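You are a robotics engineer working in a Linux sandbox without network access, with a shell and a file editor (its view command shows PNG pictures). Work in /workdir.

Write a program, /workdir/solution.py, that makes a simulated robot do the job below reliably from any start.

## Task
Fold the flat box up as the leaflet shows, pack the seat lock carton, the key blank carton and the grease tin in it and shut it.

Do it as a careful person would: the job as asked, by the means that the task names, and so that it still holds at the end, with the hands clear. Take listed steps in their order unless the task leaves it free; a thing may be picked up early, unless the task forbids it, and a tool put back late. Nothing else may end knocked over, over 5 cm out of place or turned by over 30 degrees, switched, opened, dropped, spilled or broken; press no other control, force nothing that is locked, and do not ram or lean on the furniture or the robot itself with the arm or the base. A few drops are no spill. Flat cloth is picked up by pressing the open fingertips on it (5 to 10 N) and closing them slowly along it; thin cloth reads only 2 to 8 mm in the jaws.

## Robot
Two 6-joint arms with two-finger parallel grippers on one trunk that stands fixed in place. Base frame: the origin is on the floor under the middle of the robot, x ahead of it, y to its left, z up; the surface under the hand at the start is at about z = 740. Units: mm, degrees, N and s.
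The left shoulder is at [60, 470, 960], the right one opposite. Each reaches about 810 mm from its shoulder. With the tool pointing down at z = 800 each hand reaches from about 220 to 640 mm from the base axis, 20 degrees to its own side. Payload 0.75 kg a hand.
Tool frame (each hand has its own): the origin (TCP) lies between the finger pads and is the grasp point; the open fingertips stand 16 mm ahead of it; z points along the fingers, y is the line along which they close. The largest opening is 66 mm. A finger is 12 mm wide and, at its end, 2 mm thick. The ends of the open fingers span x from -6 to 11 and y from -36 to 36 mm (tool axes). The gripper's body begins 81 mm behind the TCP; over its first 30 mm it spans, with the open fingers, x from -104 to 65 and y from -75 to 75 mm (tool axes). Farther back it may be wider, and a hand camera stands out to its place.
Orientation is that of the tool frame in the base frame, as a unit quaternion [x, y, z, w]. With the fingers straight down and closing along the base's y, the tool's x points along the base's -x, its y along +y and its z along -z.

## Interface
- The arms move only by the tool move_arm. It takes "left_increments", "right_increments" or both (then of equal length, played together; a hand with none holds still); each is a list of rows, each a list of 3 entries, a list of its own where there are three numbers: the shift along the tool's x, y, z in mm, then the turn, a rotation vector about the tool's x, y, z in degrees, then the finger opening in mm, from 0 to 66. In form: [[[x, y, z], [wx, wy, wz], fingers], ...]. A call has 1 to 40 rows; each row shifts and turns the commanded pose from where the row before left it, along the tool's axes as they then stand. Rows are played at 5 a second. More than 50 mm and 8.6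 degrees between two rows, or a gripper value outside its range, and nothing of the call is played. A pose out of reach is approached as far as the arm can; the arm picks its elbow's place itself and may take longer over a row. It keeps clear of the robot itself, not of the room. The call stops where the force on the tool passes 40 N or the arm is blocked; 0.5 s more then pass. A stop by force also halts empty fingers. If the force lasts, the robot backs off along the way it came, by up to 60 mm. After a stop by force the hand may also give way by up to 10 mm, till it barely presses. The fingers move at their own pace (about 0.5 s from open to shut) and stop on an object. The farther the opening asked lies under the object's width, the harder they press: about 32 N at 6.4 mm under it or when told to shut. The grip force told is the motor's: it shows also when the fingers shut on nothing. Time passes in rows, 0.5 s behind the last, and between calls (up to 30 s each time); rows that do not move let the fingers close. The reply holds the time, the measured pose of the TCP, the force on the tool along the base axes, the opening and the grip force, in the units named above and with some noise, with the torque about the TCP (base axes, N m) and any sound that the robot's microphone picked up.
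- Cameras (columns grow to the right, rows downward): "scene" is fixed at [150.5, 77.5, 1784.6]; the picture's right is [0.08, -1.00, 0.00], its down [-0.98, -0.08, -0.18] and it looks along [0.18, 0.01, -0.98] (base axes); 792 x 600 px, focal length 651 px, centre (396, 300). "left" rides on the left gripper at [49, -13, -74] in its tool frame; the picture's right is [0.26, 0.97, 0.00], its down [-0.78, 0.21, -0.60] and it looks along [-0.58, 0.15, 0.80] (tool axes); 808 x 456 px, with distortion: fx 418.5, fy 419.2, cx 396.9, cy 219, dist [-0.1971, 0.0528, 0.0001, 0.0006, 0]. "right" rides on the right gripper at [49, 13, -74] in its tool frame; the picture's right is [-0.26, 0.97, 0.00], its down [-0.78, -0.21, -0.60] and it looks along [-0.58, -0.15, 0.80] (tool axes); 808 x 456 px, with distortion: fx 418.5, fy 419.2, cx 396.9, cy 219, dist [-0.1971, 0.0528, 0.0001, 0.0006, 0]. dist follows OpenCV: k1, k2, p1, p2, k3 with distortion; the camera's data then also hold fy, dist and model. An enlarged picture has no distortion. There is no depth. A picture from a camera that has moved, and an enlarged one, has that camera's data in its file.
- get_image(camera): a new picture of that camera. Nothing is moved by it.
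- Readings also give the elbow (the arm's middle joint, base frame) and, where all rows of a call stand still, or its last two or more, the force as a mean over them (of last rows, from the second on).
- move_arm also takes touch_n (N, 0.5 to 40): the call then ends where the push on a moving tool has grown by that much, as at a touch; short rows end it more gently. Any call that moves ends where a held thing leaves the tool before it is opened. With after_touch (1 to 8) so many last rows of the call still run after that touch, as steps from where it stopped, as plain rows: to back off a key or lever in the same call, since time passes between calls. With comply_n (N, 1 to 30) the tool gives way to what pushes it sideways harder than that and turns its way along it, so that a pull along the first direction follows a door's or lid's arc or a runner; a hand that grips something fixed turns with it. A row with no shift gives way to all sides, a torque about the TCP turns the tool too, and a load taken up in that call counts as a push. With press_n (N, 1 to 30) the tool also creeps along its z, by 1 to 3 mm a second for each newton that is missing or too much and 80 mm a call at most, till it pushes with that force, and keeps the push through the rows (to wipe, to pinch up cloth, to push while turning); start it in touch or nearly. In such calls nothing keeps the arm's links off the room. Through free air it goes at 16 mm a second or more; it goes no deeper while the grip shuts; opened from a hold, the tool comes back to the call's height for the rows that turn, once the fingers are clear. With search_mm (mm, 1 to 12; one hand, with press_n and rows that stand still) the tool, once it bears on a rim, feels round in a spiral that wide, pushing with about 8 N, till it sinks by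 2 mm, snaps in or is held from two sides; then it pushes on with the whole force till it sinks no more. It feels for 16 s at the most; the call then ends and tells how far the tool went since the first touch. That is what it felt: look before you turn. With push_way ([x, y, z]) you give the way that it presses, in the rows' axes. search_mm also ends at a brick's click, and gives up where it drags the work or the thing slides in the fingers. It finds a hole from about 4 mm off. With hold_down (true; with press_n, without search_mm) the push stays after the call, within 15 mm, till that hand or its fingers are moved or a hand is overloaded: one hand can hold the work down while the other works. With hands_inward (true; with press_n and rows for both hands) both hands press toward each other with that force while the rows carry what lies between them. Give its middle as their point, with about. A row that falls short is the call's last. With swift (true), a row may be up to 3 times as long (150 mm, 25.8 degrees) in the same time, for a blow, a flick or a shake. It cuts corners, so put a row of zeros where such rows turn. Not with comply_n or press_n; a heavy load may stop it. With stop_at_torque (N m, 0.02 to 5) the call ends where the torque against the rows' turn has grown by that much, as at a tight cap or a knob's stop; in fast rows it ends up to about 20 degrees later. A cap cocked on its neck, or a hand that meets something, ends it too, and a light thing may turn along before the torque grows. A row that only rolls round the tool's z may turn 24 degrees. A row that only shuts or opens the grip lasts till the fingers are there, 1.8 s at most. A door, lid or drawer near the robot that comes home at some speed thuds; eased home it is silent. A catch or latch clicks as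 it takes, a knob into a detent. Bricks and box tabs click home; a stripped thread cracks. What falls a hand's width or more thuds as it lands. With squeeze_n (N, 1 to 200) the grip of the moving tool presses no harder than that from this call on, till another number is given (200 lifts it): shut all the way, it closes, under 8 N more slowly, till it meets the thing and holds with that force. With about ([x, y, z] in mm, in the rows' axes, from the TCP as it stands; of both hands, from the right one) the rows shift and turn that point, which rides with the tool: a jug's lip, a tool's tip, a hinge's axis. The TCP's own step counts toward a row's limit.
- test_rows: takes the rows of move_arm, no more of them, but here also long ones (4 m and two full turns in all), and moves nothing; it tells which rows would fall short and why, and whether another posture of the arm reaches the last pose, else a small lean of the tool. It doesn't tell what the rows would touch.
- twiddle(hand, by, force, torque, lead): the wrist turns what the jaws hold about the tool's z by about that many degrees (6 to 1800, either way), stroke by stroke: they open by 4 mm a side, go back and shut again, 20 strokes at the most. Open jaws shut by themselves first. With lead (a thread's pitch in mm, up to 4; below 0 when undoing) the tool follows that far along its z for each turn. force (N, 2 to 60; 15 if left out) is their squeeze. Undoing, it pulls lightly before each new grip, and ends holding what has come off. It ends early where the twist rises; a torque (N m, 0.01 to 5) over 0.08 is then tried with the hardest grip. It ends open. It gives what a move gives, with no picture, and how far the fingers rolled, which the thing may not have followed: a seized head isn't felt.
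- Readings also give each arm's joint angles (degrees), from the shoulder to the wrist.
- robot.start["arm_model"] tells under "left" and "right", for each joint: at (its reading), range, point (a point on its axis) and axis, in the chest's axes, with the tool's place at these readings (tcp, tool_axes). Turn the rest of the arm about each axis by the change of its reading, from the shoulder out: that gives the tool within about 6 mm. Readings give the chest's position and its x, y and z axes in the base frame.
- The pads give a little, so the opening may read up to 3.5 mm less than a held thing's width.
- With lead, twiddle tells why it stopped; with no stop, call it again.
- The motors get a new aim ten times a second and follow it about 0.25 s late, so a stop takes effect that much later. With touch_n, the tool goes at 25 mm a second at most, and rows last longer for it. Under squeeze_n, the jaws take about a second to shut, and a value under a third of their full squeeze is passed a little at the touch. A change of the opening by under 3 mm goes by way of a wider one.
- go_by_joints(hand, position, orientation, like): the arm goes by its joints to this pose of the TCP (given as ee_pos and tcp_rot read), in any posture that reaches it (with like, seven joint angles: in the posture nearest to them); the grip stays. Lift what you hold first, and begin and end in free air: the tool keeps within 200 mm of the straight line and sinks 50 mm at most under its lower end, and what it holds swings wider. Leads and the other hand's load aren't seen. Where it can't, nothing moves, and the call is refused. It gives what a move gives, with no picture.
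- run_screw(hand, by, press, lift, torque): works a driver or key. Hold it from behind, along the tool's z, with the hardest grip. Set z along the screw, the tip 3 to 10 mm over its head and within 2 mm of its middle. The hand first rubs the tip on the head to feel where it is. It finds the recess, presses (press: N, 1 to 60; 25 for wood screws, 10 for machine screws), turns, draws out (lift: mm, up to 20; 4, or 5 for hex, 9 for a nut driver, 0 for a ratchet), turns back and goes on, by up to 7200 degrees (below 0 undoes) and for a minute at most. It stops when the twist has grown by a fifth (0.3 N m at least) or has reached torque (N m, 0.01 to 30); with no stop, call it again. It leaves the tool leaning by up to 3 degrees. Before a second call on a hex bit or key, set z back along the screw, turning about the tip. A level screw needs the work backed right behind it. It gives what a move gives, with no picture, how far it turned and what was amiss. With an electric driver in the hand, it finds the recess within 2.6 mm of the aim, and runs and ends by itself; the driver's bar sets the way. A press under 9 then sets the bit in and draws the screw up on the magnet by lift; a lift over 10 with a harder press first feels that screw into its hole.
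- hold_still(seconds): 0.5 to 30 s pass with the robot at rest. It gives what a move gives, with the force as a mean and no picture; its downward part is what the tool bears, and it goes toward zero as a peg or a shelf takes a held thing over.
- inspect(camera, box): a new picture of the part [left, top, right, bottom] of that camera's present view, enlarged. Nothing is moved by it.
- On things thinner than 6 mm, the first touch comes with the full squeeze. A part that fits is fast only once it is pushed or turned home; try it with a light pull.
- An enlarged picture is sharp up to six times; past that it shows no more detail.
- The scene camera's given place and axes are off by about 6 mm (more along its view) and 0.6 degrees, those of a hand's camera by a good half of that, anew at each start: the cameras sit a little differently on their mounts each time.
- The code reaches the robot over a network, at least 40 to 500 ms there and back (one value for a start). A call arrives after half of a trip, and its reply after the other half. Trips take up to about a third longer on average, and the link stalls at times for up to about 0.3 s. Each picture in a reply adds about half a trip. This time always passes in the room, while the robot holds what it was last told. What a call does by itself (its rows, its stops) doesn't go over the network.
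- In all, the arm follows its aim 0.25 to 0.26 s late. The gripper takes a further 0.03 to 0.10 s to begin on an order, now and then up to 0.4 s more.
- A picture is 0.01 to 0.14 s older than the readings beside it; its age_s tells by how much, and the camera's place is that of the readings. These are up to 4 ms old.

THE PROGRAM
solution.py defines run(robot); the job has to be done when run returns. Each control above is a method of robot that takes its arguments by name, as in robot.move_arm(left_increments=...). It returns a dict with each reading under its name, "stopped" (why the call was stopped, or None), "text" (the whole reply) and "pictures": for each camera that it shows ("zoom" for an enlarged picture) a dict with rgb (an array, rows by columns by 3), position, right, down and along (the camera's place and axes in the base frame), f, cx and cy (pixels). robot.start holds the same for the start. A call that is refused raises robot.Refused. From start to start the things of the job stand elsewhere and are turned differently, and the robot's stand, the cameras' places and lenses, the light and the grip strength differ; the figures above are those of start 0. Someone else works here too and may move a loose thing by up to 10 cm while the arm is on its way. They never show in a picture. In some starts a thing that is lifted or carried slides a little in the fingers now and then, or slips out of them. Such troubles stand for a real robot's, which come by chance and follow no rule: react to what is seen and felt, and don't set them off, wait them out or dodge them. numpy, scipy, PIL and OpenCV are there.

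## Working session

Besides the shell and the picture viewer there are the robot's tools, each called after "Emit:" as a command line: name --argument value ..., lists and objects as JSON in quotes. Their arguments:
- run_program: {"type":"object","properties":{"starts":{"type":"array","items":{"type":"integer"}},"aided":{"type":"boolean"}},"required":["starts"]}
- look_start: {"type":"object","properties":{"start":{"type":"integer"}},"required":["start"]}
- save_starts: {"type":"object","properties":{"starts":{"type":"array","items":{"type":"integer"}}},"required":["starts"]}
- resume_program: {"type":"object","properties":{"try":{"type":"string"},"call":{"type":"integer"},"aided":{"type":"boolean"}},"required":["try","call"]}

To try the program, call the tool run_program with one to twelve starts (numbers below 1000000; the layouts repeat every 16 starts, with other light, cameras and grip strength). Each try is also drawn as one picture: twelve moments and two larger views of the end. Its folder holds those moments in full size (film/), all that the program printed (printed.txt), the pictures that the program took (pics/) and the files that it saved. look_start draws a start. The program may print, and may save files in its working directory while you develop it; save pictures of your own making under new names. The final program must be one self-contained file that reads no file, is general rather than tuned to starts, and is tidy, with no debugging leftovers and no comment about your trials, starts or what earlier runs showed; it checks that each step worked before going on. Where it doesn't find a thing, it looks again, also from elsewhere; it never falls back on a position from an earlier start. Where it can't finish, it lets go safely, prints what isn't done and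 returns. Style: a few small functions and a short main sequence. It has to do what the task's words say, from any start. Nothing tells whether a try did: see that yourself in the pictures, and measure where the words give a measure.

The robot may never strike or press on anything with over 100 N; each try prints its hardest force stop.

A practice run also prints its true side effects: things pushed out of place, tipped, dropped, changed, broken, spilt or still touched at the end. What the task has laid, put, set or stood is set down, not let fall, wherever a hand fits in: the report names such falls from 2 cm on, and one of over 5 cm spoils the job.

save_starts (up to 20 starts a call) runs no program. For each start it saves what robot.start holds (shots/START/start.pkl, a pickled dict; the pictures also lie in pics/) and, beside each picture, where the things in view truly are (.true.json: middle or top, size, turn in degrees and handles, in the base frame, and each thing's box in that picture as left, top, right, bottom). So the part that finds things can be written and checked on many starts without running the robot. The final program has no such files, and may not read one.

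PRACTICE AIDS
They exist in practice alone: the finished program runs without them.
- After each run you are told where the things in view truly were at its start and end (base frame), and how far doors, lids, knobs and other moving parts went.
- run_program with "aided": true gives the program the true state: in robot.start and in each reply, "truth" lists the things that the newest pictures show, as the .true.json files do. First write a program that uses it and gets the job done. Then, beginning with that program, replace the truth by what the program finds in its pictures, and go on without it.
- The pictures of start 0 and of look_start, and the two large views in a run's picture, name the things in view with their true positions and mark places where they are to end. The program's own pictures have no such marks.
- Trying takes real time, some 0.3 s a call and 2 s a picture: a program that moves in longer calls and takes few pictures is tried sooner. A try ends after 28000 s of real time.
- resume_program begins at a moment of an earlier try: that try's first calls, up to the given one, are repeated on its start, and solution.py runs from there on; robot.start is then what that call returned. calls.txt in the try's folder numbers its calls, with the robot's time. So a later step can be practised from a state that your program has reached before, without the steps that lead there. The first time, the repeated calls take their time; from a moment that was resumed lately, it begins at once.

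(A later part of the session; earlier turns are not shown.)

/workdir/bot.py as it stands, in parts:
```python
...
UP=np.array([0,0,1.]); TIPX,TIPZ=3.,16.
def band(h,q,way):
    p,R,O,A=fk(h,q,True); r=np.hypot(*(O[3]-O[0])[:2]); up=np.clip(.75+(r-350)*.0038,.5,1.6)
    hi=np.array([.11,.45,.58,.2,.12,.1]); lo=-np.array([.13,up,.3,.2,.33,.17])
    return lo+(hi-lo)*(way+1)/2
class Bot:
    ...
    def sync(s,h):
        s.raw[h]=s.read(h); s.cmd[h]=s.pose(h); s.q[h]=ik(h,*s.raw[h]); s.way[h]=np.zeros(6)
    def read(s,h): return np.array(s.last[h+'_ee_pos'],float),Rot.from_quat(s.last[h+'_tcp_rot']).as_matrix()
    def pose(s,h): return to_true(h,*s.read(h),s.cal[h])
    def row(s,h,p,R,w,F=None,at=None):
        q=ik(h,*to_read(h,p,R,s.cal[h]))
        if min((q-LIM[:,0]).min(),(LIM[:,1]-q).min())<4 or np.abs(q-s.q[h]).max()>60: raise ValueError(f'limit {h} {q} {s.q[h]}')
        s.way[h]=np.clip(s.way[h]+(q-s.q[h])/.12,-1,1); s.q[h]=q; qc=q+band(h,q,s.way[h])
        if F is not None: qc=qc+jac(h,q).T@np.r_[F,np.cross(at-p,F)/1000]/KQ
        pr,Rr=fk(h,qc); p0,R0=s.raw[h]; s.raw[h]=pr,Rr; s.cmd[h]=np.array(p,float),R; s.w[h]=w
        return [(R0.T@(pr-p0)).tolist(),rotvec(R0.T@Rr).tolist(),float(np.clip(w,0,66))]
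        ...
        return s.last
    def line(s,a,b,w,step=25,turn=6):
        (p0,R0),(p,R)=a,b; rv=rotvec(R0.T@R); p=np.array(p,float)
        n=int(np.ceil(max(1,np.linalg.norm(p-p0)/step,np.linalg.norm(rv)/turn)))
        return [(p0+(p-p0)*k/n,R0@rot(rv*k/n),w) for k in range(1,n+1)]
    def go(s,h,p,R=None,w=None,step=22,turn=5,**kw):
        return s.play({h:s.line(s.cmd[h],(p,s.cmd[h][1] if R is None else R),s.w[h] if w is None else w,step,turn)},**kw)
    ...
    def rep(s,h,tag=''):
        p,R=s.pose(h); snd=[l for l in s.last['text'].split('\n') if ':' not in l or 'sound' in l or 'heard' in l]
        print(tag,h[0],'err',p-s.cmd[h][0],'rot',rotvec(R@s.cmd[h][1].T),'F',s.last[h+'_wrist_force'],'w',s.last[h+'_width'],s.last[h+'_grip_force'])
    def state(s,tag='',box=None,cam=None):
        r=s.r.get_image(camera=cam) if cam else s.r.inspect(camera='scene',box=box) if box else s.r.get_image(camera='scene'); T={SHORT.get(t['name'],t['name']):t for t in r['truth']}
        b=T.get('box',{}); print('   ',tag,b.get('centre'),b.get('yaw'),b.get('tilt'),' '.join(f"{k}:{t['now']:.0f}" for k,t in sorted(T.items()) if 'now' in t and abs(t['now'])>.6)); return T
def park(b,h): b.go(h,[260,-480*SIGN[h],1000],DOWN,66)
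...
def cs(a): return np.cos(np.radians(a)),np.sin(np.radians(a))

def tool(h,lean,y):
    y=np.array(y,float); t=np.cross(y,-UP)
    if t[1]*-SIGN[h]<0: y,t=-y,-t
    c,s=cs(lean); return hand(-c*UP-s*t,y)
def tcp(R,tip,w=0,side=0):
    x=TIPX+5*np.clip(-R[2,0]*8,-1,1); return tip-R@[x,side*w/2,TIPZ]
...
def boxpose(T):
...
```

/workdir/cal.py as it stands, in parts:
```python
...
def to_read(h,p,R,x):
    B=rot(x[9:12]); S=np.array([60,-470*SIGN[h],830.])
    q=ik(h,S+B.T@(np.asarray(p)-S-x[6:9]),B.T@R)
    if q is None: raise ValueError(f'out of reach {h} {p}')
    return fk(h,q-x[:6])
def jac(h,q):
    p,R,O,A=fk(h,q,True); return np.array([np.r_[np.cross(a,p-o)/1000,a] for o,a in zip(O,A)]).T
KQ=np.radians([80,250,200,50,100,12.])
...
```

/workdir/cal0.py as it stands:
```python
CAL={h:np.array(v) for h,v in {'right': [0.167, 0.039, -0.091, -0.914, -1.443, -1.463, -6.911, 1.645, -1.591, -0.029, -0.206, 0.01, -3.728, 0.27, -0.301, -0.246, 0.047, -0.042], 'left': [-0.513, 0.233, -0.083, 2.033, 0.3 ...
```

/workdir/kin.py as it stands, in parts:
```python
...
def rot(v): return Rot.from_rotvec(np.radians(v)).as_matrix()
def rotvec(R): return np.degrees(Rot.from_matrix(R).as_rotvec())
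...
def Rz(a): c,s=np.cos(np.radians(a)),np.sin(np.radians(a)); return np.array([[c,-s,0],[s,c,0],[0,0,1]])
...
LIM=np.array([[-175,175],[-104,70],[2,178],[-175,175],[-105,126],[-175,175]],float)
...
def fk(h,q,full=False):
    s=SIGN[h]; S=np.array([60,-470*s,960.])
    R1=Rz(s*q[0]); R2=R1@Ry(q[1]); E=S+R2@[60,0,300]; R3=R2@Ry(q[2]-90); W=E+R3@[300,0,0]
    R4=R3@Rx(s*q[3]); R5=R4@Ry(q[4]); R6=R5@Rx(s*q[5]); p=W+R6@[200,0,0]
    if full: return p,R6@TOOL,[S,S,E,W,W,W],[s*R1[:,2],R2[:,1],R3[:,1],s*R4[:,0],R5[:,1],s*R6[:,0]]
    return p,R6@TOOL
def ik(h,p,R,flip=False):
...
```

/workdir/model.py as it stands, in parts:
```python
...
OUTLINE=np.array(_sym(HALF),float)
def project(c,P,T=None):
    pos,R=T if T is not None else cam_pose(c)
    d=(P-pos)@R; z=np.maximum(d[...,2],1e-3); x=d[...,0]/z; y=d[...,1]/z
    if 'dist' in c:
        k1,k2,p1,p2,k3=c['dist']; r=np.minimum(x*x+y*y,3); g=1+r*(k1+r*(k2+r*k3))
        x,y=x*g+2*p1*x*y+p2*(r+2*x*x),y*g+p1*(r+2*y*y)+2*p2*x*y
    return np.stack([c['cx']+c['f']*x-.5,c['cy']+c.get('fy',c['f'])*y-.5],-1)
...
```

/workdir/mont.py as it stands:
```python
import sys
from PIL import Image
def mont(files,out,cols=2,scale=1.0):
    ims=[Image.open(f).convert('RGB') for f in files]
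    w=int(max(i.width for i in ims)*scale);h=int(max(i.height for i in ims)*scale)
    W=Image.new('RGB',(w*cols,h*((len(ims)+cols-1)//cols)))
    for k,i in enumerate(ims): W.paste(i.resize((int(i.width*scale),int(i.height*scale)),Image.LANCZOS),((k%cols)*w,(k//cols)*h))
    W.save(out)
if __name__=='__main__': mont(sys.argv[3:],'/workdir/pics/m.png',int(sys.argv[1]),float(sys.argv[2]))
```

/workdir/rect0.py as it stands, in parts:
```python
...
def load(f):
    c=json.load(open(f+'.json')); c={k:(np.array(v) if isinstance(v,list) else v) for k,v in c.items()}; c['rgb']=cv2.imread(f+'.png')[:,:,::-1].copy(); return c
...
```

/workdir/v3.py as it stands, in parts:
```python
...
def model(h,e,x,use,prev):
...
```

Emit:
run_program --starts '[0]' --aided true

```text
start 0: the program crashed; ended at 33 s after 26 calls; force stops 0; side effects: spares box is still touched; picture: runs/018_start0/film.png
truly, at the start (base frame, mm): flat box middle [374.0, 86.0, 741.0], turned 9.0 degrees; seat lock carton middle [328.0, -274.0, 751.0], turned -96.0 degrees; flat box inside top [374.0, 88.0, 743.0], turned 9.0 degrees; key blank carton middle [487.0, -122.0, 749.0], turned 166.0 degrees; grease tin middle [358.0, 450.0, 750.0], turned -23.0 degrees; flat box inner wall middle [397.0, -58.0, 741.0], turned to 0.0 degrees (shut 90.0, open 0.0); flat box wall top middle [393.0, -32.0, 741.0], turned to -0.0 degrees (shut 90.0, open 0.0); flat box left front ear middle [285.0, -24.0, 741.0], turned to -0.0 degrees (shut 90.0, open 0.0); flat box front wall middle [389.0, -5.0, 741.0], turned to -0.0 degrees (shut 90.0, open 0.0); flat box lid middle [345.0, 264.0, 741.0], turned to 0.0 degrees (shut 90.0, open 0.0); flat box back wall middle [359.0, 178.0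, 741.0], turned to -0.0 degrees (shut 90.0, open 0.0); flat box left side middle [270.0, 70.0, 741.0], turned to -0.0 degrees (shut 90.0, open 0.0); flat box right front ear middle [493.0, 9.0, 741.0], turned to -0.0 degrees (shut 90.0, open 0.0); flat box right lid wing middle [438.0, 282.0, 741.0], turned to 0.0 degrees (shut 90.0, open 0.0); flat box left lid wing middle [251.0, 252.0, 741.0], turned to 0.0 degrees (shut 90.0, open 0.0); flat box right back ear middle [463.0, 194.0, 741.0], turned to 0.0 degrees (shut 90.0, open 0.0)
truly, at the end (base frame, mm): flat box middle [369.0, 90.0, 741.0], turned 12.0 degrees; seat lock carton middle [328.0, -274.0, 751.0], turned -96.0 degrees; flat box inside top [369.0, 92.0, 743.0], turned 12.0 degrees; key blank carton middle [487.0, -122.0, 749.0], turned 166.0 degrees; grease tin middle [358.0, 450.0, 750.0], turned -23.0 degrees; flat box left side middle [267.0, 68.0, 741.0], turned to 0.1 degrees (shut 90.0, open 0.0); flat box right back ear middle [437.0, 199.0, 764.0], turned to -0.9 degrees (shut 90.0, open 0.0); flat box front wall middle [389.0, -1.0, 742.0], turned to 0.0 degrees (shut 90.0, open 0.0); flat box left front ear middle [287.0, -25.0, 742.0], turned to 0.0 degrees (shut 90.0, open 0.0); flat box back wall middle [350.0, 181.0, 741.0], turned to 0.1 degrees (shut 90.0, open 0.0); flat box wall top middle [395.0, -27.0, 742.0], turned to -0.0 degrees (shut 90.0, open 0.0); flat box left back ear middle [247.0, 158.0, 742.0], turned to 0.1 degrees (shut 90.0, open 0.0); flat box right side middle [456.0, 109.0, 764.0], turned to 72.2 degrees (shut 90.0, open 0.0); flat box right lid wing middle [423.0, 289.0, 742.0], turned to -0.0 degrees (shut 90.0, open 0.0); flat box inner wall middle [400.0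, -53.0, 742.0], turned to -0.0 degrees (shut 90.0, open 0.0); flat box right front ear middle [476.0, 16.0, 764.0], turned to -0.8 degrees (shut 90.0, open 0.0)
truly, parts that move: flat box inner wall turns from 90 (shut) to 0 (open) degrees: 0 at the start, 0 to 0 on the way, -0 at the end; flat box wall top turns from 90 (shut) to 0 (open) degrees: -0 at the start, -0 to -0 on the way, -0 at the end; flat box left front ear turns from 90 (shut) to 0 (open) degrees: -0 at the start, -0 to -0 on the way, 0 at the end; flat box front wall turns from 90 (shut) to 0 (open) degrees: -0 at the start, -0 to -0 on the way, 0 at the end; flat box lid turns from 90 (shut) to 0 (open) degrees: 0 at the start, -0.1 to 0 on the way, -0.1 at the end; flat box back wall turns from 90 (shut) to 0 (open) degrees: -0 at the start, -0 to 0.1 on the way, 0.1 at the end; flat box left side turns from 90 (shut) to 0 (open) degrees: -0 at the start, -0 to 0.1 on the way, 0.1 at the end; flat box right front ear turns from 90 (shut) to 0 (open) degrees: -0 at the start, -4.8 to -0 on the way, -0.8 at the end
hold r err [3.  0.7 0.5] rot [-0.  -0.6 -0.1] F [-4.3, -4.7, 27.7] w 0.0 24.2
down l err [ 0.9 -0.6  1.7] rot [-0.3  0.5  0.2] F [-9.7, 7.7, 15.1] w 58.8 0.0
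edge l err [-1.3  0.5  1.7] rot [ 0.1  0.2 -0.1] F [18.0, -4.5, -0.6] w 61.4 3.9
bite1 l err [-2.2  5.4 -5. ] rot [0.5 0.7 0.2] F [20.3, -3.8, -6.2] w 61.8 5.4
     [372.0, 88.0, 741.0] 11.0 0 side+:19
down l err [-0.1 -1.7  1.6] rot [-0.2  0.5  0.5] F [-11.8, 8.9, 13.6] w 58.8 0.0
     [372.0, 88.0, 741.0] 11.0 0 side+:3
edge l err [-1.7 -1.3  1.7] rot [ 0.1  0.2 -0.1] F [12.0, -2.9, -1.9] w 60.7 2.0
55 l err [ 1.5  4.  -3.9] rot [0.4 0.4 0.2] F [14.7, -5.4, -6.1] w 60.7 2.7
     [369.0, 90.0, 741.0] 12.0 0 side+:42
90 l err [4.5 3.9 1.2] rot [ 0.  -0.   0.6] F [12.0, -2.8, -4.0] w 60.7 1.0
     [369.0, 90.0, 741.0] 12.0 0 side+:78
135 l err [-1.4 -0.2  0.2] rot [ 0.2 -0.  -0.5] F [11.2, -5.7, -2.4] w 25.9 1.1
     [369.0, 90.0, 741.0] 12.0 0 side+:132
end l err [16.8  7.3  8.2] rot [-0.4 -1.3  1.6] F [9.8, -0.3, 15.5] w 26.3 1.9
     [369.0, 90.0, 741.0] 12.0 0 bear+:-5 fear+:-5 side+:137
    free [369.0, 90.0, 741.0] 12.0 0 bear+:-1 fear+:-1 side+:72
Traceback (most recent call last):
  File "solution.py", line 183, in run
    hold(b,'right',W(-45*sx,-10,2.8),B[:,0])
    ~~~~^^^^^^^^^^^^^^^^^^^^^^^^^^^^^^^^^^^^
  File "solution.py", line 176, in hold
    b.go(h,b.cmd[h][0]+[0,0,max(0,820-b.cmd[h][0][2])])
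    ~~~~^^^^^^^^^^^^^^^^^^^^^^^^^^^^^^^^^^^^^^^^^^^^^^^
  File "solution.py", line 118, in go
    return s.play({h:s.line(s.cmd[h],(p,s.cmd[h][1] if R is None else R),s.w[h] if w is None else w,step,turn)},**kw)
           ~~~~~~^^^^^^^^^^^^^^^^^^^^^^^^^^^^^^^^^^^^^^^^^^^^^^^^^^^^^^^^^^^^^^^^^^^^^^^^^^^^^^^^^^^^^^^^^^^^^^^^^^^^
  File "solution.py", line 105, in play
    s.last=s.r.move_arm(**a,**kw)
           ~~~~~~~~~~~~^^^^^^^^^^
Refused: row 1 steps farther than a row can; nothing moved
```

```bash
cd /workdir; ls runs/018_start0/pics runs/018_start0/film; python3 mont.py 2 1 $(ls runs/018_start0/pics/*.png | tail -3 | head -2) $(ls runs/018_start0/film/* | tail -4 | head -2)
```

```text
runs/018_start0/film:
00_0s.png
01_6s.png
02_6s.png
03_13s.png
04_13s.png
05_19s.png
06_19s.png
07_25s.png
08_25s.png
09_30s.png
10_30s.png
11_33s.png

runs/018_start0/pics:
000_left.json
000_left.png
000_right.json
000_right.png
000_scene.json
000_scene.png
013_zoom.json
013_zoom.png
015_zoom.json
015_zoom.png
018_zoom.json
018_zoom.png
021_zoom.json
021_zoom.png
023_zoom.json
023_zoom.png
025_zoom.json
025_zoom.png
029_zoom.json
029_zoom.png
```

View /workdir/pics/m.png

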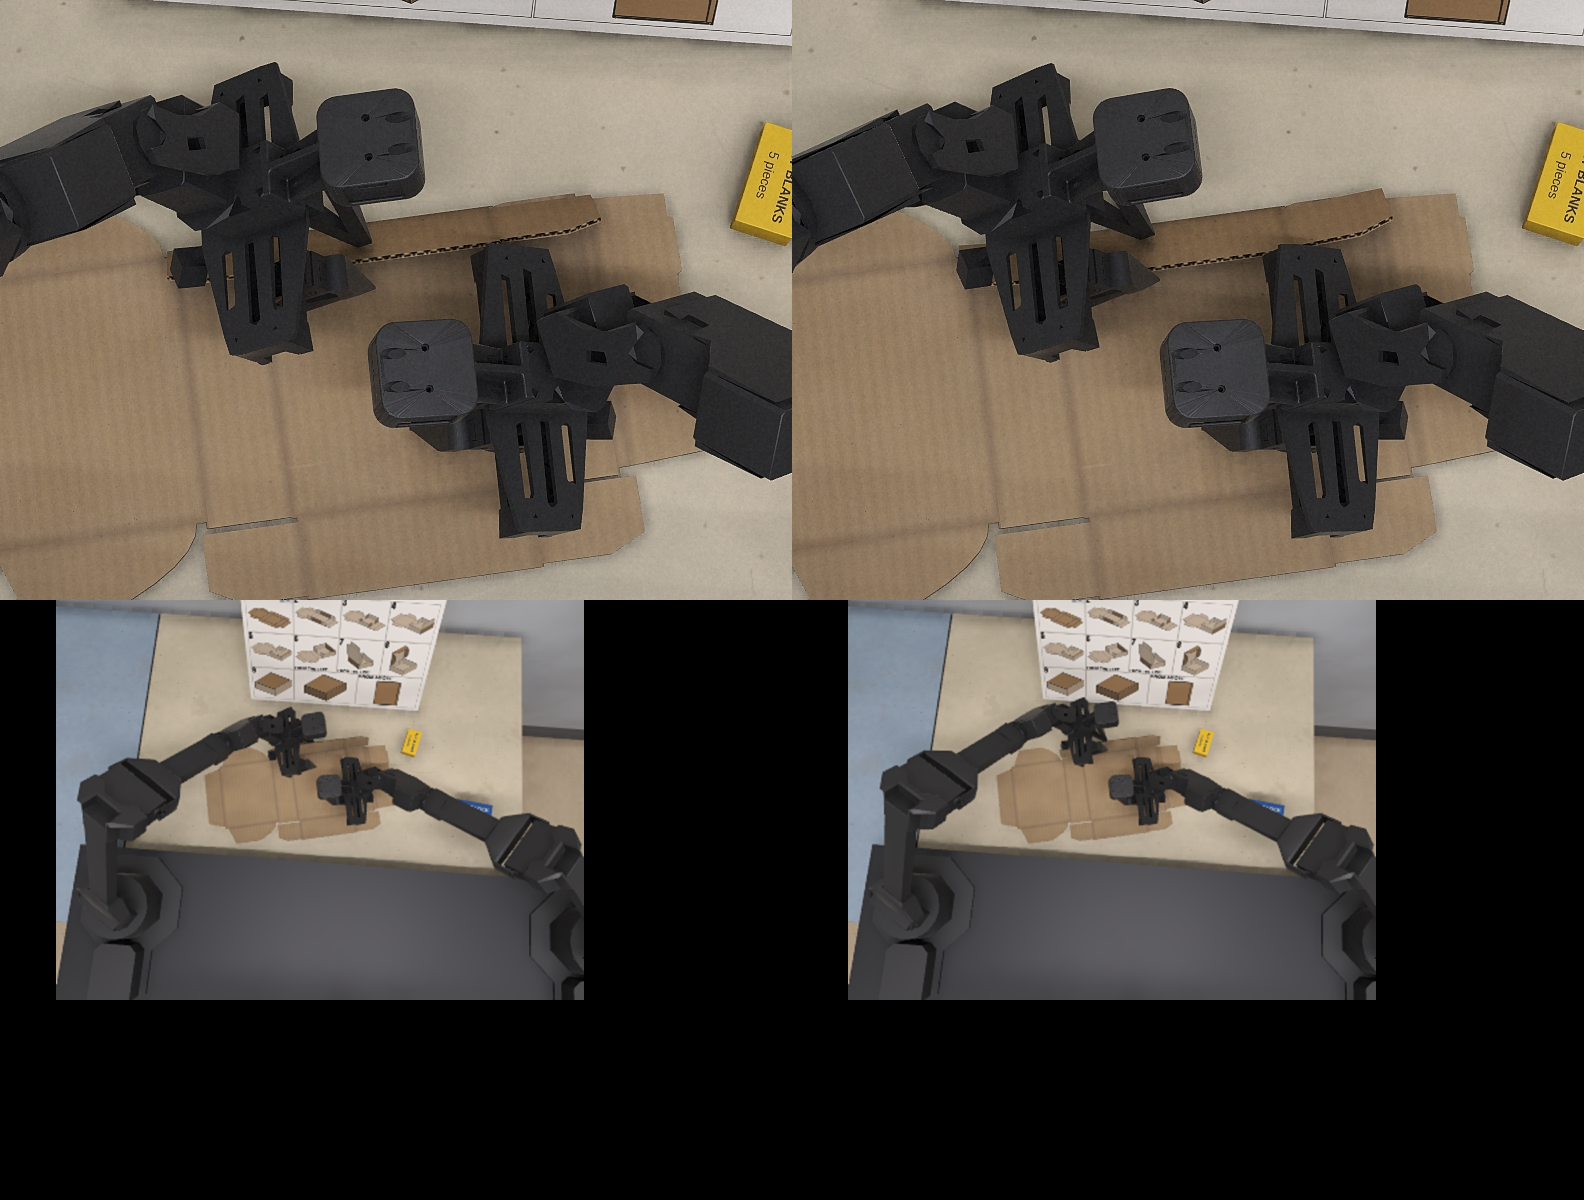

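```bash
cd /workdir
python3 - <<'E'
s=open('bot.py').read()
a=s.index("    def row(s"); b=s.index("    def line(s")
s=s[:a]+'''    def aim(s,h,p,R,w,F=None,at=None):
        q=ik(h,*to_read(h,p,R,s.cal[h]))
        if min((q-LIM[:,0]).min(),(LIM[:,1]-q).min())<4 or np.abs(q-s.q[h]).max()>60: raise ValueError(f'limit {h} {q} {s.q[h]}')
        s.way[h]=np.clip(s.way[h]+(q-s.q[h])/.12,-1,1); s.q[h]=q; qc=q+band(h,q,s.way[h])
        if F is not None: qc=qc+jac(h,q).T@np.r_[F,np.cross(at-p,F)/1000]/KQ
        s.cmd[h]=np.array(p,float),R; s.w[h]=w
        return fk(h,qc)
    def play(s,paths,**kw):
        rows={h:[] for h in paths}
        for i in range(max(len(v) for v in paths.values())):
            to={h:s.aim(h,*v[min(i,len(v)-1)]) for h,v in paths.items()}
            d={h:(s.raw[h][1].T@(to[h][0]-s.raw[h][0]),rotvec(s.raw[h][1].T@to[h][1])) for h in paths}
            n=int(max(max(np.linalg.norm(a)/48,np.linalg.norm(b)/8.3) for a,b in d.values()))+1
            for h,(a,b) in d.items():
                rows[h]+=[[(rot(-b*k/n)@a/n).tolist(),(b/n).tolist(),float(np.clip(s.w[h],0,66))] for k in range(n)]; s.raw[h]=to[h]
        for i in range(0,len(rows[h]),40):
            s.last=s.r.move_arm(**{h+'_increments':v[i:i+40] for h,v in rows.items()},**kw)
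            for l in s.last['text'].split('\\n'):
                if not l.startswith(('left_','right_','clock','chest','left joints','right joints')) and l.strip(): print('  NOTE',l[:300])
            if s.last['stopped']:
                for h in paths: s.sync(h)
                break
        return s.last
'''+s[b:]
open('bot.py','w').write(s)
E
cat > e9.py <<'E'
Z=[200,150,440,380]
def fold(b,h,H,u,L,lean,ends,N=8):
    w=60; R=rot(np.cross(u,UP)*-5.5)@tool(h,lean,u); side=np.sign(R[:,1]@u); r=L-10
    def st(T,F=np.zeros(3)): return (tcp(R,T,w,side),R,w,F,T)
    def d(a): c,s=cs(a); return c*u+s*UP
    def edge(a,o,N,Ft):
        T=H+L*d(a)-1.4*d(a+90)-o*UP; T[2]=max(T[2],740); return st(T,-N*d(a)+Ft*d(a+90))
    face=lambda a,F:st(H+r*d(a)-1.4*d(a+90),F*d(a+90))
    T0=H+(L+6)*u-1.4*UP
    b.go(h,st(T0+60*UP)[0],R,w); b.go(h,st(T0+5*UP)[0],step=10)
    b.play({h:[st(T0),st(T0,-4*UP)]})
    b.play({h:[st(T0-3*u,-4*UP-2*u),st(T0-6*u,-4*UP-4*u),st(T0-6*u,-3*UP-N*u)]}); b.rep(h,'edge')
    b.play({h:[edge(a,0,N,a/8) for a in (3,7,12,18,25,32)]}); b.rep(h,'bite1'); b.state('',Z)
    b.play({h:[st(edge(28,0,0,0)[4]+12*u),st(T0+8*UP),st(T0+2*UP),st(T0,-3*UP)]}); b.state('',Z)
    b.play({h:[st(T0-3*u,-3*UP-2*u),st(T0-6*u,-3*UP-4*u),st(T0-6*u,-2*UP-N*u)]}); b.rep(h,'edge')
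    b.play({h:[edge(a,o,n,a/20) for a,o,n in ((8,4,N),(16,4,N),(25,4,7),(35,4,6),(45,4,5),(55,4,3),(70,7,1),(90,10,0))]}); b.rep(h,'90'); b.state('',Z)
    w=25
    for end,wait in ends:
        b.play({h:[face(a,3) for a in np.linspace(90,end,7)]}); b.rep(h,'end'); b.state(f'{end}',Z)
        if wait: b.r.hold_still(seconds=wait)
        b.play({h:[face(a,0) for a in np.linspace(end,55,7)]}); T=b.state(f'free {wait}',Z)
    b.go(h,b.cmd[h][0]+60*UP); return T
def hold(b,h,T,y):
    b.go(h,b.cmd[h][0]+[0,0,max(0,820-b.cmd[h][0][2])])
    R=tool(h,35,y); b.go(h,tcp(R,T+70*UP),R,0); b.go(h,tcp(R,T+6*UP),step=10)
    b.play({h:[(tcp(R,T),R,0,-f*UP,T) for f in (0,8,15,22)]}); b.rep(h,'hold')
def run(robot):
    b=Bot(robot,CAL); C,B=np.array([374,86,740.]),Rz(9.15); W=lambda *v:C+B@np.array(v,float)
    park(b,'left')
    hold(b,'right',W(-20,130,2.8),B[:,0])
    C,B=boxpose(fold(b,'left',W(76.9,185,1.4),B[:,0],39,20,((135,0),(135,0),(135,15),(175,0),(175,15))))
    C,B=boxpose(fold(b,'left',W(0,244,1.4),B[:,1],38.6,0,((150,0),(175,0))))
    b.state('',None)
E
./mk e9.py
```

```text
(no output)
```

Emit:
run_program --starts '[0]' --aided true

```text
start 0: the program crashed; ended at 4 s after 2 calls; force stops 0; side effects: none; picture: runs/019_start0/film.png
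truly, at the start (base frame, mm): flat box middle [374.0, 86.0, 741.0], turned 9.0 degrees; seat lock carton middle [328.0, -274.0, 751.0], turned -96.0 degrees; flat box inside top [374.0, 88.0, 743.0], turned 9.0 degrees; key blank carton middle [487.0, -122.0, 749.0], turned 166.0 degrees; grease tin middle [358.0, 450.0, 750.0], turned -23.0 degrees; flat box inner wall middle [397.0, -58.0, 741.0], turned to 0.0 degrees (shut 90.0, open 0.0); flat box wall top middle [393.0, -32.0, 741.0], turned to -0.0 degrees (shut 90.0, open 0.0); flat box left front ear middle [285.0, -24.0, 741.0], turned to -0.0 degrees (shut 90.0, open 0.0); flat box front wall middle [389.0, -5.0, 741.0], turned to -0.0 degrees (shut 90.0, open 0.0); flat box lid middle [345.0, 264.0, 741.0], turned to 0.0 degrees (shut 90.0, open 0.0); flat box back wall middle [359.0, 178.0, 741.0], turned to -0.0 degrees (shut 90.0, open 0.0); flat box left side middle [270.0, 70.0, 741.0], turned to -0.0 degrees (shut 90.0, open 0.0); flat box right front ear middle [493.0, 9.0, 741.0], turned to -0.0 degrees (shut 90.0, open 0.0); flat box right lid wing middle [438.0, 282.0, 741.0], turned to 0.0 degrees (shut 90.0, open 0.0); flat box left lid wing middle [251.0, 252.0, 741.0], turned to 0.0 degrees (shut 90.0, open 0.0); flat box right back ear middle [463.0, 194.0, 741.0], turned to 0.0 degrees (shut 90.0, open 0.0)
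truly, at the end (base frame, mm): flat box middle [374.0, 86.0, 741.0], turned 9.0 degrees; seat lock carton middle [328.0, -274.0, 751.0], turned -96.0 degrees; flat box inside top [374.0, 88.0, 743.0], turned 9.0 degrees; key blank carton middle [487.0, -122.0, 749.0], turned 166.0 degrees; grease tin middle [358.0, 450.0, 750.0], turned -23.0 degrees; flat box inner wall middle [397.0, -58.0, 741.0], turned to 0.0 degrees (shut 90.0, open 0.0); flat box wall top middle [393.0, -32.0, 741.0], turned to -0.0 degrees (shut 90.0, open 0.0); flat box left front ear middle [285.0, -24.0, 741.0], turned to -0.0 degrees (shut 90.0, open 0.0); flat box front wall middle [389.0, -5.0, 741.0], turned to -0.0 degrees (shut 90.0, open 0.0); flat box lid flap middle [332.0, 346.0, 741.0], turned to 0.0 degrees (shut 90.0, open 0.0); flat box left side middle [270.0, 70.0, 741.0], turned to -0.0 degrees (shut 90.0, open 0.0); flat box right front ear middle [493.0, 9.0, 741.0], turned to -0.0 degrees (shut 90.0, open 0.0); flat box left lid wing middle [251.0, 252.0, 741.0], turned to 0.0 degrees (shut 90.0, open 0.0); flat box lid middle [345.0, 264.0, 741.0], turned to 0.0 degrees (shut 90.0, open 0.0); flat box right side middle [478.0, 103.0, 741.0], turned to -0.0 degrees (shut 90.0, open 0.0); flat box left back ear middle [256.0, 161.0, 741.0], turned to 0.0 degrees (shut 90.0, open 0.0)
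truly, parts that move: flat box inner wall turns from 90 (shut) to 0 (open) degrees: 0 at the start, 0 to 0 on the way, 0 at the end; flat box wall top turns from 90 (shut) to 0 (open) degrees: -0 at the start, -0 to -0 on the way, -0 at the end; flat box left front ear turns from 90 (shut) to 0 (open) degrees: -0 at the start, -0 to -0 on the way, -0 at the end; flat box front wall turns from 90 (shut) to 0 (open) degrees: -0 at the start, -0 to -0 on the way, -0 at the end; flat box lid turns from 90 (shut) to 0 (open) degrees: 0 at the start, 0 to 0 on the way, 0 at the end; flat box back wall turns from 90 (shut) to 0 (open) degrees: -0 at the start, -0 to -0 on the way, -0 at the end; flat box left side turns from 90 (shut) to 0 (open) degrees: -0 at the start, -0 to -0 on the way, -0 at the end; flat box right front ear turns from 90 (shut) to 0 (open) degrees: -0 at the start, -0 to -0 on the way, -0 at the end
Traceback (most recent call last):
  File "solution.py", line 186, in run
    hold(b,'right',W(-20,130,2.8),B[:,0])
    ~~~~^^^^^^^^^^^^^^^^^^^^^^^^^^^^^^^^^
  File "solution.py", line 181, in hold
    R=tool(h,35,y); b.go(h,tcp(R,T+70*UP),R,0); b.go(h,tcp(R,T+6*UP),step=10)
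                    ~~~~^^^^^^^^^^^^^^^^^^^^^^
  File "solution.py", line 122, in go
    return s.play({h:s.line(s.cmd[h],(p,s.cmd[h][1] if R is None else R),s.w[h] if w is None else w,step,turn)},**kw)
           ~~~~~~^^^^^^^^^^^^^^^^^^^^^^^^^^^^^^^^^^^^^^^^^^^^^^^^^^^^^^^^^^^^^^^^^^^^^^^^^^^^^^^^^^^^^^^^^^^^^^^^^^^^
  File "solution.py", line 104, in play
    to={h:s.aim(h,*v[min(i,len(v)-1)]) for h,v in paths.items()}
          ~~~~~^^^^^^^^^^^^^^^^^^^^^^^
  File "solution.py", line 95, in aim
    q=ik(h,*to_read(h,p,R,s.cal[h]))
            ~~~~~~~^^^^^^^^^^^^^^^^
  File "solution.py", line 68, in to_read
    if q is None: raise ValueError(f'out of reach {h} {p}')
                  ^^^^^^^^^^^^^^^^^^^^^^^^^^^^^^^^^^^^^^^^^
ValueError: out of reach right [335.  168.5 856.5]
```

```bash
cd /workdir; cat > shape.py <<'E'
# convex parts of the hand in tool axes (dev only)
def _box(x,y,z): return np.array([(a,b,c) for a in x for b in y for c in z],float)
def parts(w):
    P={'rail':_box((-22,22),(-75,75),(-108,-78)),'d405':np.vstack([_box((-104,-55),(-23,23),(-132,-84))]),'mount':_box((-60,0),(-15,15),(-135,-90)),
       'cam':_box((40,62),(-24,24),(-88,-66)),'wrist':_box((-30,30),(-32,32),(-225,-108))}
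    for s in (1,-1):
        P[f'f{s}']=np.array([(x,s*(w/2+y),z) for xs,ys,z in (((-2,8),(0,1.5),16),((-29,20),(6.5,32),-52),((-29,20),(6.5,32),-78)) for x in xs for y in ys])
    return P
E
cat > d1.py <<'E'
for f in ('kin','model','cal','cal0','bot','shape'): exec(open(f+'.py').read())
import json
from scipy.spatial import ConvexHull
c=json.load(open('runs/018_start0/pics/025_zoom.json')); print(c); im=cv2.imread('runs/018_start0/pics/025_zoom.png')
C,B=np.array([374,86,740.]),Rz(9.15); W=lambda *v:C+B@np.array(v,float)
R=tool('right',35,B[:,0]); p=tcp(R,W(-45,-10,2.8))+[-1,2,0]
# align scene cam on the known blank corner
for k,P in parts(0).items():
    uv=project(c,p+P@R.T); H=ConvexHull(uv); cv2.polylines(im,[uv[H.vertices].astype(np.int32)],True,(0,255,0),1)
O=np.c_[OUTLINE,OUTLINE[:,0]*0+2]@Rz(12).T+[369,90,740]; cv2.polylines(im,[project(c,O).astype(np.int32)],True,(255,0,255),1)
cv2.imwrite('pics/m.png',cv2.resize(im,None,fx=1.5,fy=1.5))
E
python3 d1.py
```

```text
{'position': [150.5, 77.5, 1784.6], 'right': [0.0781, -0.9969, 0.0], 'down': [-0.9813, -0.0769, -0.1762], 'along': [0.1757, 0.0138, -0.9843], 'f': 1859.0, 'cx': 384.6, 'cy': 428.6, 'age_s': 0.096}
```

View /workdir/pics/m.png

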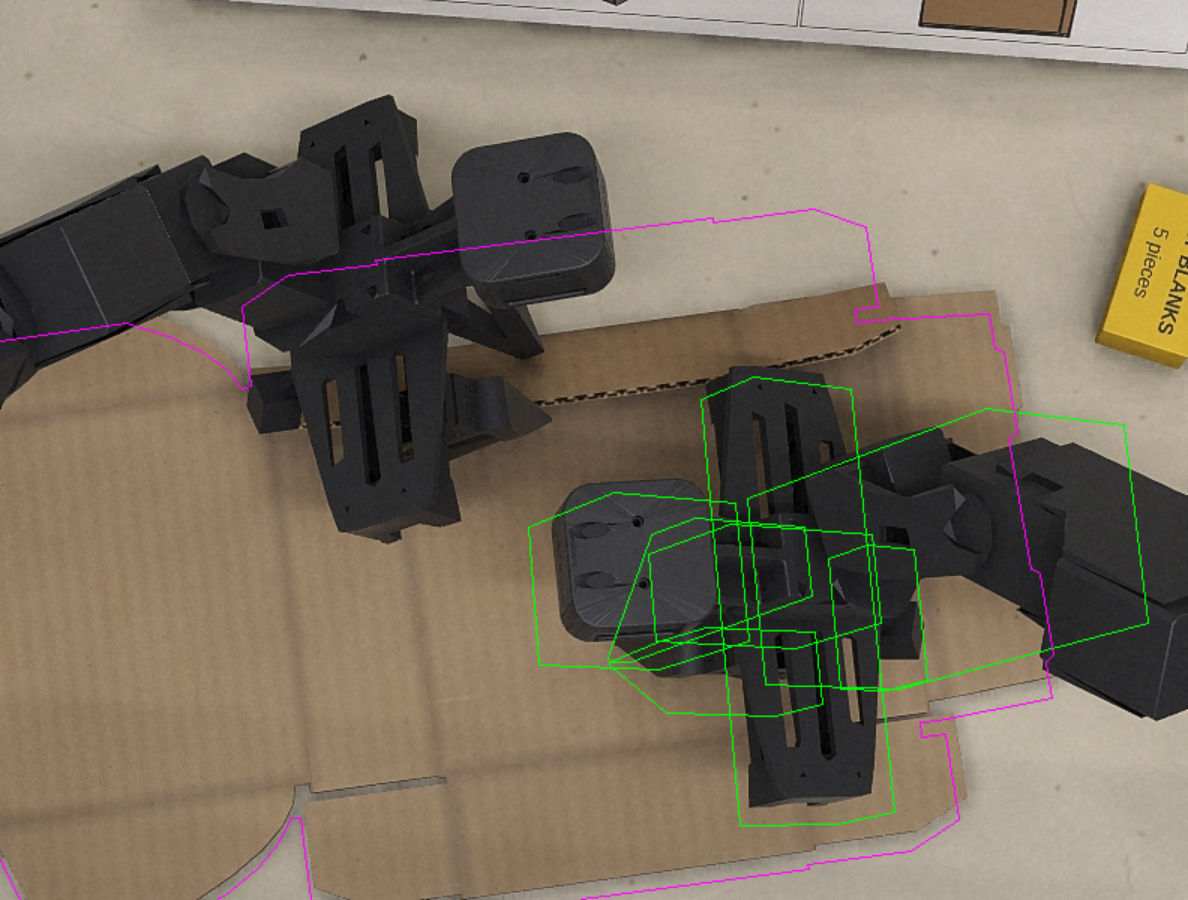

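```bash
cd /workdir; cat > e10.py <<'E'
Z=[280,150,520,360]
def bite(b,h,H,u,L,lean,N,angles,sq=None):
    w=60; R=rot(np.cross(u,UP)*-5.5)@tool(h,lean,u); side=np.sign(R[:,1]@u); r=L-10; wc=[w]
    def st(T,F=np.zeros(3)): return (tcp(R,T,w,side),R,wc[0],F,T)
    def d(a): c,s=cs(a); return c*u+s*UP
    def edge(a,o,N,Ft):
        T=H+L*d(a)-1.4*d(a+90)-o*UP; T[2]=max(T[2],740); return st(T,-N*d(a)+Ft*d(a+90))
    T0=H+(L+6)*u-1.4*UP
    b.go(h,st(T0+70*UP)[0],R,w); b.go(h,st(T0+5*UP)[0],step=10)
    b.play({h:[st(T0),st(T0,-4*UP)]})
    if sq:
        wc[0]=30; w=48; b.play({h:[st(T0-6*u,-2*UP-N*u)]*8},squeeze_n=sq)
    else: b.play({h:[st(T0-3*u,-4*UP-2*u),st(T0-6*u,-4*UP-4*u),st(T0-6*u,-3*UP-N*u)]})
    b.rep(h,'edge'); a0=0
    for a1 in angles:
        b.play({h:[edge(a,0,N,1) for a in np.linspace(a0,a1,4)[1:]]}); b.rep(h,f'{a1}'); b.state('',Z); a0=a1
    b.go(h,b.cmd[h][0]+20*u,w=60,squeeze_n=200); b.go(h,b.cmd[h][0]+60*UP); return b.state('free',Z)
def hold(b,h,T,y,lean=35):
    b.go(h,b.cmd[h][0]+[0,0,max(0,840-b.cmd[h][0][2])])
    R=tool(h,lean,y); b.go(h,tcp(R,T+80*UP),R,0); b.go(h,tcp(R,T+6*UP),step=10)
    b.play({h:[(tcp(R,T),R,0,-f*UP,T) for f in (0,8,15,22)]}); b.rep(h,'hold')
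def run(robot):
    b=Bot(robot,CAL); C,B=np.array([374,86,740.]),Rz(9.15); W=lambda *v:C+B@np.array(v,float)
    park(b,'right'); hold(b,'left',W(0,-20,2.8),B[:,0])
    C,B=boxpose(bite(b,'right',W(0,-119.5,1.4),-B[:,1],47.5,0,8,(20,35,50,70)))
    b.go('left',b.cmd['left'][0]+[0,100,100])
    hold(b,'right',W(-45,0,2.8),B[:,0])
    C,B=boxpose(bite(b,'left',W(81.5,20,1.4),B[:,0],47,33,7,(20,30,40,55)))
    b.go('left',b.cmd['left'][0]+[0,100,0])
    hold(b,'right',W(45,0,2.8),B[:,0])
    C,B=boxpose(bite(b,'left',W(-81.5,20,1.4),-B[:,0],47,33,5,(20,30,40,55),3))
E
./mk e10.py
```

```text
(no output)
```

Emit:
run_program --starts '[0]' --aided true

```text
start 0: the program crashed; ended at 60 s after 43 calls; force stops 0; side effects: none; picture: runs/020_start0/film.png
truly, at the start (base frame, mm): flat box middle [374.0, 86.0, 741.0], turned 9.0 degrees; seat lock carton middle [328.0, -274.0, 751.0], turned -96.0 degrees; flat box inside top [374.0, 88.0, 743.0], turned 9.0 degrees; key blank carton middle [487.0, -122.0, 749.0], turned 166.0 degrees; grease tin middle [358.0, 450.0, 750.0], turned -23.0 degrees; flat box inner wall middle [397.0, -58.0, 741.0], turned to 0.0 degrees (shut 90.0, open 0.0); flat box wall top middle [393.0, -32.0, 741.0], turned to -0.0 degrees (shut 90.0, open 0.0); flat box left front ear middle [285.0, -24.0, 741.0], turned to -0.0 degrees (shut 90.0, open 0.0); flat box front wall middle [389.0, -5.0, 741.0], turned to -0.0 degrees (shut 90.0, open 0.0); flat box lid middle [345.0, 264.0, 741.0], turned to 0.0 degrees (shut 90.0, open 0.0); flat box back wall middle [359.0, 178.0, 741.0], turned to -0.0 degrees (shut 90.0, open 0.0); flat box left side middle [270.0, 70.0, 741.0], turned to -0.0 degrees (shut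 90.0, open 0.0); flat box right front ear middle [493.0, 9.0, 741.0], turned to -0.0 degrees (shut 90.0, open 0.0); flat box right lid wing middle [438.0, 282.0, 741.0], turned to 0.0 degrees (shut 90.0, open 0.0); flat box left lid wing middle [251.0, 252.0, 741.0], turned to 0.0 degrees (shut 90.0, open 0.0); flat box right back ear middle [463.0, 194.0, 741.0], turned to 0.0 degrees (shut 90.0, open 0.0)
truly, at the end (base frame, mm): flat box middle [368.0, 90.0, 741.0], turned 10.0 degrees; seat lock carton middle [328.0, -274.0, 751.0], turned -96.0 degrees; flat box inside top [368.0, 92.0, 743.0], turned 10.0 degrees; key blank carton middle [487.0, -122.0, 749.0], turned 166.0 degrees; grease tin middle [358.0, 450.0, 750.0], turned -23.0 degrees; flat box right side middle [472.0, 109.0, 743.0], turned to 2.9 degrees (shut 90.0, open 0.0); flat box right back ear middle [455.0, 199.0, 743.0], turned to 0.1 degrees (shut 90.0, open 0.0); flat box right lid wing middle [429.0, 287.0, 742.0], turned to -0.0 degrees (shut 90.0, open 0.0); flat box front wall middle [385.0, -1.0, 742.0], turned to 0.2 degrees (shut 90.0, open 0.0); flat box back wall middle [352.0, 181.0, 741.0], turned to 0.0 degrees (shut 90.0, open 0.0); flat box right front ear middle [488.0, 15.0, 743.0], turned to 0.1 degrees (shut 90.0, open 0.0); flat box wall top middle [389.0, -28.0, 742.0], turned to -0.3 degrees (shut 90.0, open 0.0); flat box inner wall middle [394.0, -54.0, 742.0], turned to -0.1 degrees (shut 90.0, open 0.0); flat box lid middle [336.0, 267.0, 742.0], turned to -0.0 degrees (shut 90.0, open 0.0); flat box left side middle [265.0, 71.0, 742.0], turned to 0.1 degrees (shut 90.0, open 0.0); flat box left front ear middle [282.0, -22.0, 742.0], turned to 0.0 degrees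 (shut 90.0, open 0.0)
truly, parts that move: flat box inner wall turns from 90 (shut) to 0 (open) degrees: 0 at the start, -0.1 to 6.2 on the way, -0.1 at the end; flat box wall top turns from 90 (shut) to 0 (open) degrees: -0 at the start, -0.3 to 6.9 on the way, -0.3 at the end; flat box left front ear turns from 90 (shut) to 0 (open) degrees: -0 at the start, -0 to -0 on the way, 0 at the end; flat box front wall turns from 90 (shut) to 0 (open) degrees: -0 at the start, -0 to 6.5 on the way, 0.2 at the end; flat box lid turns from 90 (shut) to 0 (open) degrees: 0 at the start, -0.1 to 0 on the way, -0 at the end; flat box back wall turns from 90 (shut) to 0 (open) degrees: -0 at the start, -0 to 0.1 on the way, 0 at the end; flat box left side turns from 90 (shut) to 0 (open) degrees: -0 at the start, -0 to 0.1 on the way, 0.1 at the end; flat box right front ear turns from 90 (shut) to 0 (open) degrees: -0 at the start, -0 to 0.1 on the way, 0.1 at the end
, 741.0] 9.0 0 front:4 inner:3 top:3
35 r err [ 0.4 -5.2 -5.5] rot [-0.3  0.4 -0.7] F [1.6, -6.6, -6.2] w 61.0 4.2
     [375.0, 85.0, 741.0] 9.0 0 front:6 inner:6 top:7
50 r err [-12.8  10.1  -4.3] rot [0.5 0.5 1. ] F [-8.4, -11.1, 1.8] w 59.9 0.1
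     [375.0, 86.0, 741.0] 9.0 0 
70 r err [-10.2   1.5 -12.7] rot [-0.5  1.1  0.9] F [-10.0, -15.4, 0.7] w 59.9 0.0
     [375.0, 86.0, 741.0] 9.0 0 
    free [375.0, 85.0, 741.0] 9.0 0 
hold r err [0.8 0.5 0.4] rot [-0.  -0.4  0.1] F [-0.6, -0.4, 29.0] w 0.0 25.1
edge l err [-1.2  0.4  1.6] rot [-0.1  0.2  0.2] F [9.2, -0.6, 1.1] w 60.7 2.6
20 l err [-2.1  1.3 -4.9] rot [ 0.3  0.5 -0.5] F [17.7, -5.1, -8.8] w 61.4 5.0
     [371.0, 92.0, 741.0] 9.0 0 side+:12
30 l err [-2.1  4.5 -6.6] rot [ 0.5  0.8 -0.5] F [18.0, -5.1, -7.9] w 61.4 5.0
     [370.0, 93.0, 741.0] 10.0 0 side+:18
40 l err [-24.5  -9.2 -11.6] rot [ 1.   2.5 -2.3] F [10.0, -6.8, -7.3] w 59.9 0.0
     [370.0, 93.0, 741.0] 10.0 0 side+:3
55 l err [-18.2  -5.2 -13.3] rot [ 1.2  2.6 -1.8] F [10.0, -6.3, -6.3] w 59.9 0.1
     [370.0, 93.0, 741.0] 10.0 0 side+:3
    free [370.0, 93.0, 741.0] 10.0 0 side+:3
Traceback (most recent call last):
  File "solution.py", line 186, in run
    hold(b,'right',W(45,0,2.8),B[:,0])
    ~~~~^^^^^^^^^^^^^^^^^^^^^^^^^^^^^^
  File "solution.py", line 176, in hold
    R=tool(h,lean,y); b.go(h,tcp(R,T+80*UP),R,0); b.go(h,tcp(R,T+6*UP),step=10)
                                                  ~~~~^^^^^^^^^^^^^^^^^^^^^^^^^
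  File "solution.py", line 122, in go
    return s.play({h:s.line(s.cmd[h],(p,s.cmd[h][1] if R is None else R),s.w[h] if w is None else w,step,turn)},**kw)
           ~~~~~~^^^^^^^^^^^^^^^^^^^^^^^^^^^^^^^^^^^^^^^^^^^^^^^^^^^^^^^^^^^^^^^^^^^^^^^^^^^^^^^^^^^^^^^^^^^^^^^^^^^^
  File "solution.py", line 104, in play
    to={h:s.aim(h,*v[min(i,len(v)-1)]) for h,v in paths.items()}
          ~~~~~^^^^^^^^^^^^^^^^^^^^^^^
  File "solution.py", line 96, in aim
    if min((q-LIM[:,0]).min(),(LIM[:,1]-q).min())<4 or np.abs(q-s.q[h]).max()>60: raise ValueError(f'limit {h} {q} {s.q[h]}')
                                                                                  ^^^^^^^^^^^^^^^^^^^^^^^^^^^^^^^^^^^^^^^^^^^
ValueError: limit right [ 49.7  66.5  34.4  32.1  60.7 -60.3] [ 49.7  65.7  34.2  31.8  61.5 -59.8]
```

```bash
cd /workdir
python3 - <<'E'
s=open('/workdir/e10.py').read()
a=s.index('def run')
s=s[:a].replace("b.rep(h,'edge'); a0=0","""b.rep(h,'edge'); a0=0
    c=b.r.get_image(camera=h)['pictures'][h]; p,Rr=b.read(h); uv=project(c,p+Rr@[7,side*w/2,15]); box=[int(uv[0]-68),int(uv[1]-38),int(uv[0]+68),int(uv[1]+38)]; b.r.inspect(camera=h,box=box)""").replace("b.state('',Z); a0=a1","T=b.r.inspect(camera=h,box=box)['truth']; print([(t['name'],t['now']) for t in T if abs(t.get('now',0))>1]); a0=a1")
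s+='''def run(robot):
    b=Bot(robot,CAL); C,B=np.array([374,86,740.]),Rz(9.15); W=lambda *v:C+B@np.array(v,float)
    hold(b,'right',W(-45,-10,2.8),B[:,0])
    C,B=boxpose(bite(b,'left',W(81.5,20,1.4),B[:,0],47,33,7,(8,15,22,27,31,35,39)))
'''
open('/workdir/e11.py','w').write(s)
E
./mk e11.py
```

```text
(no output)
```

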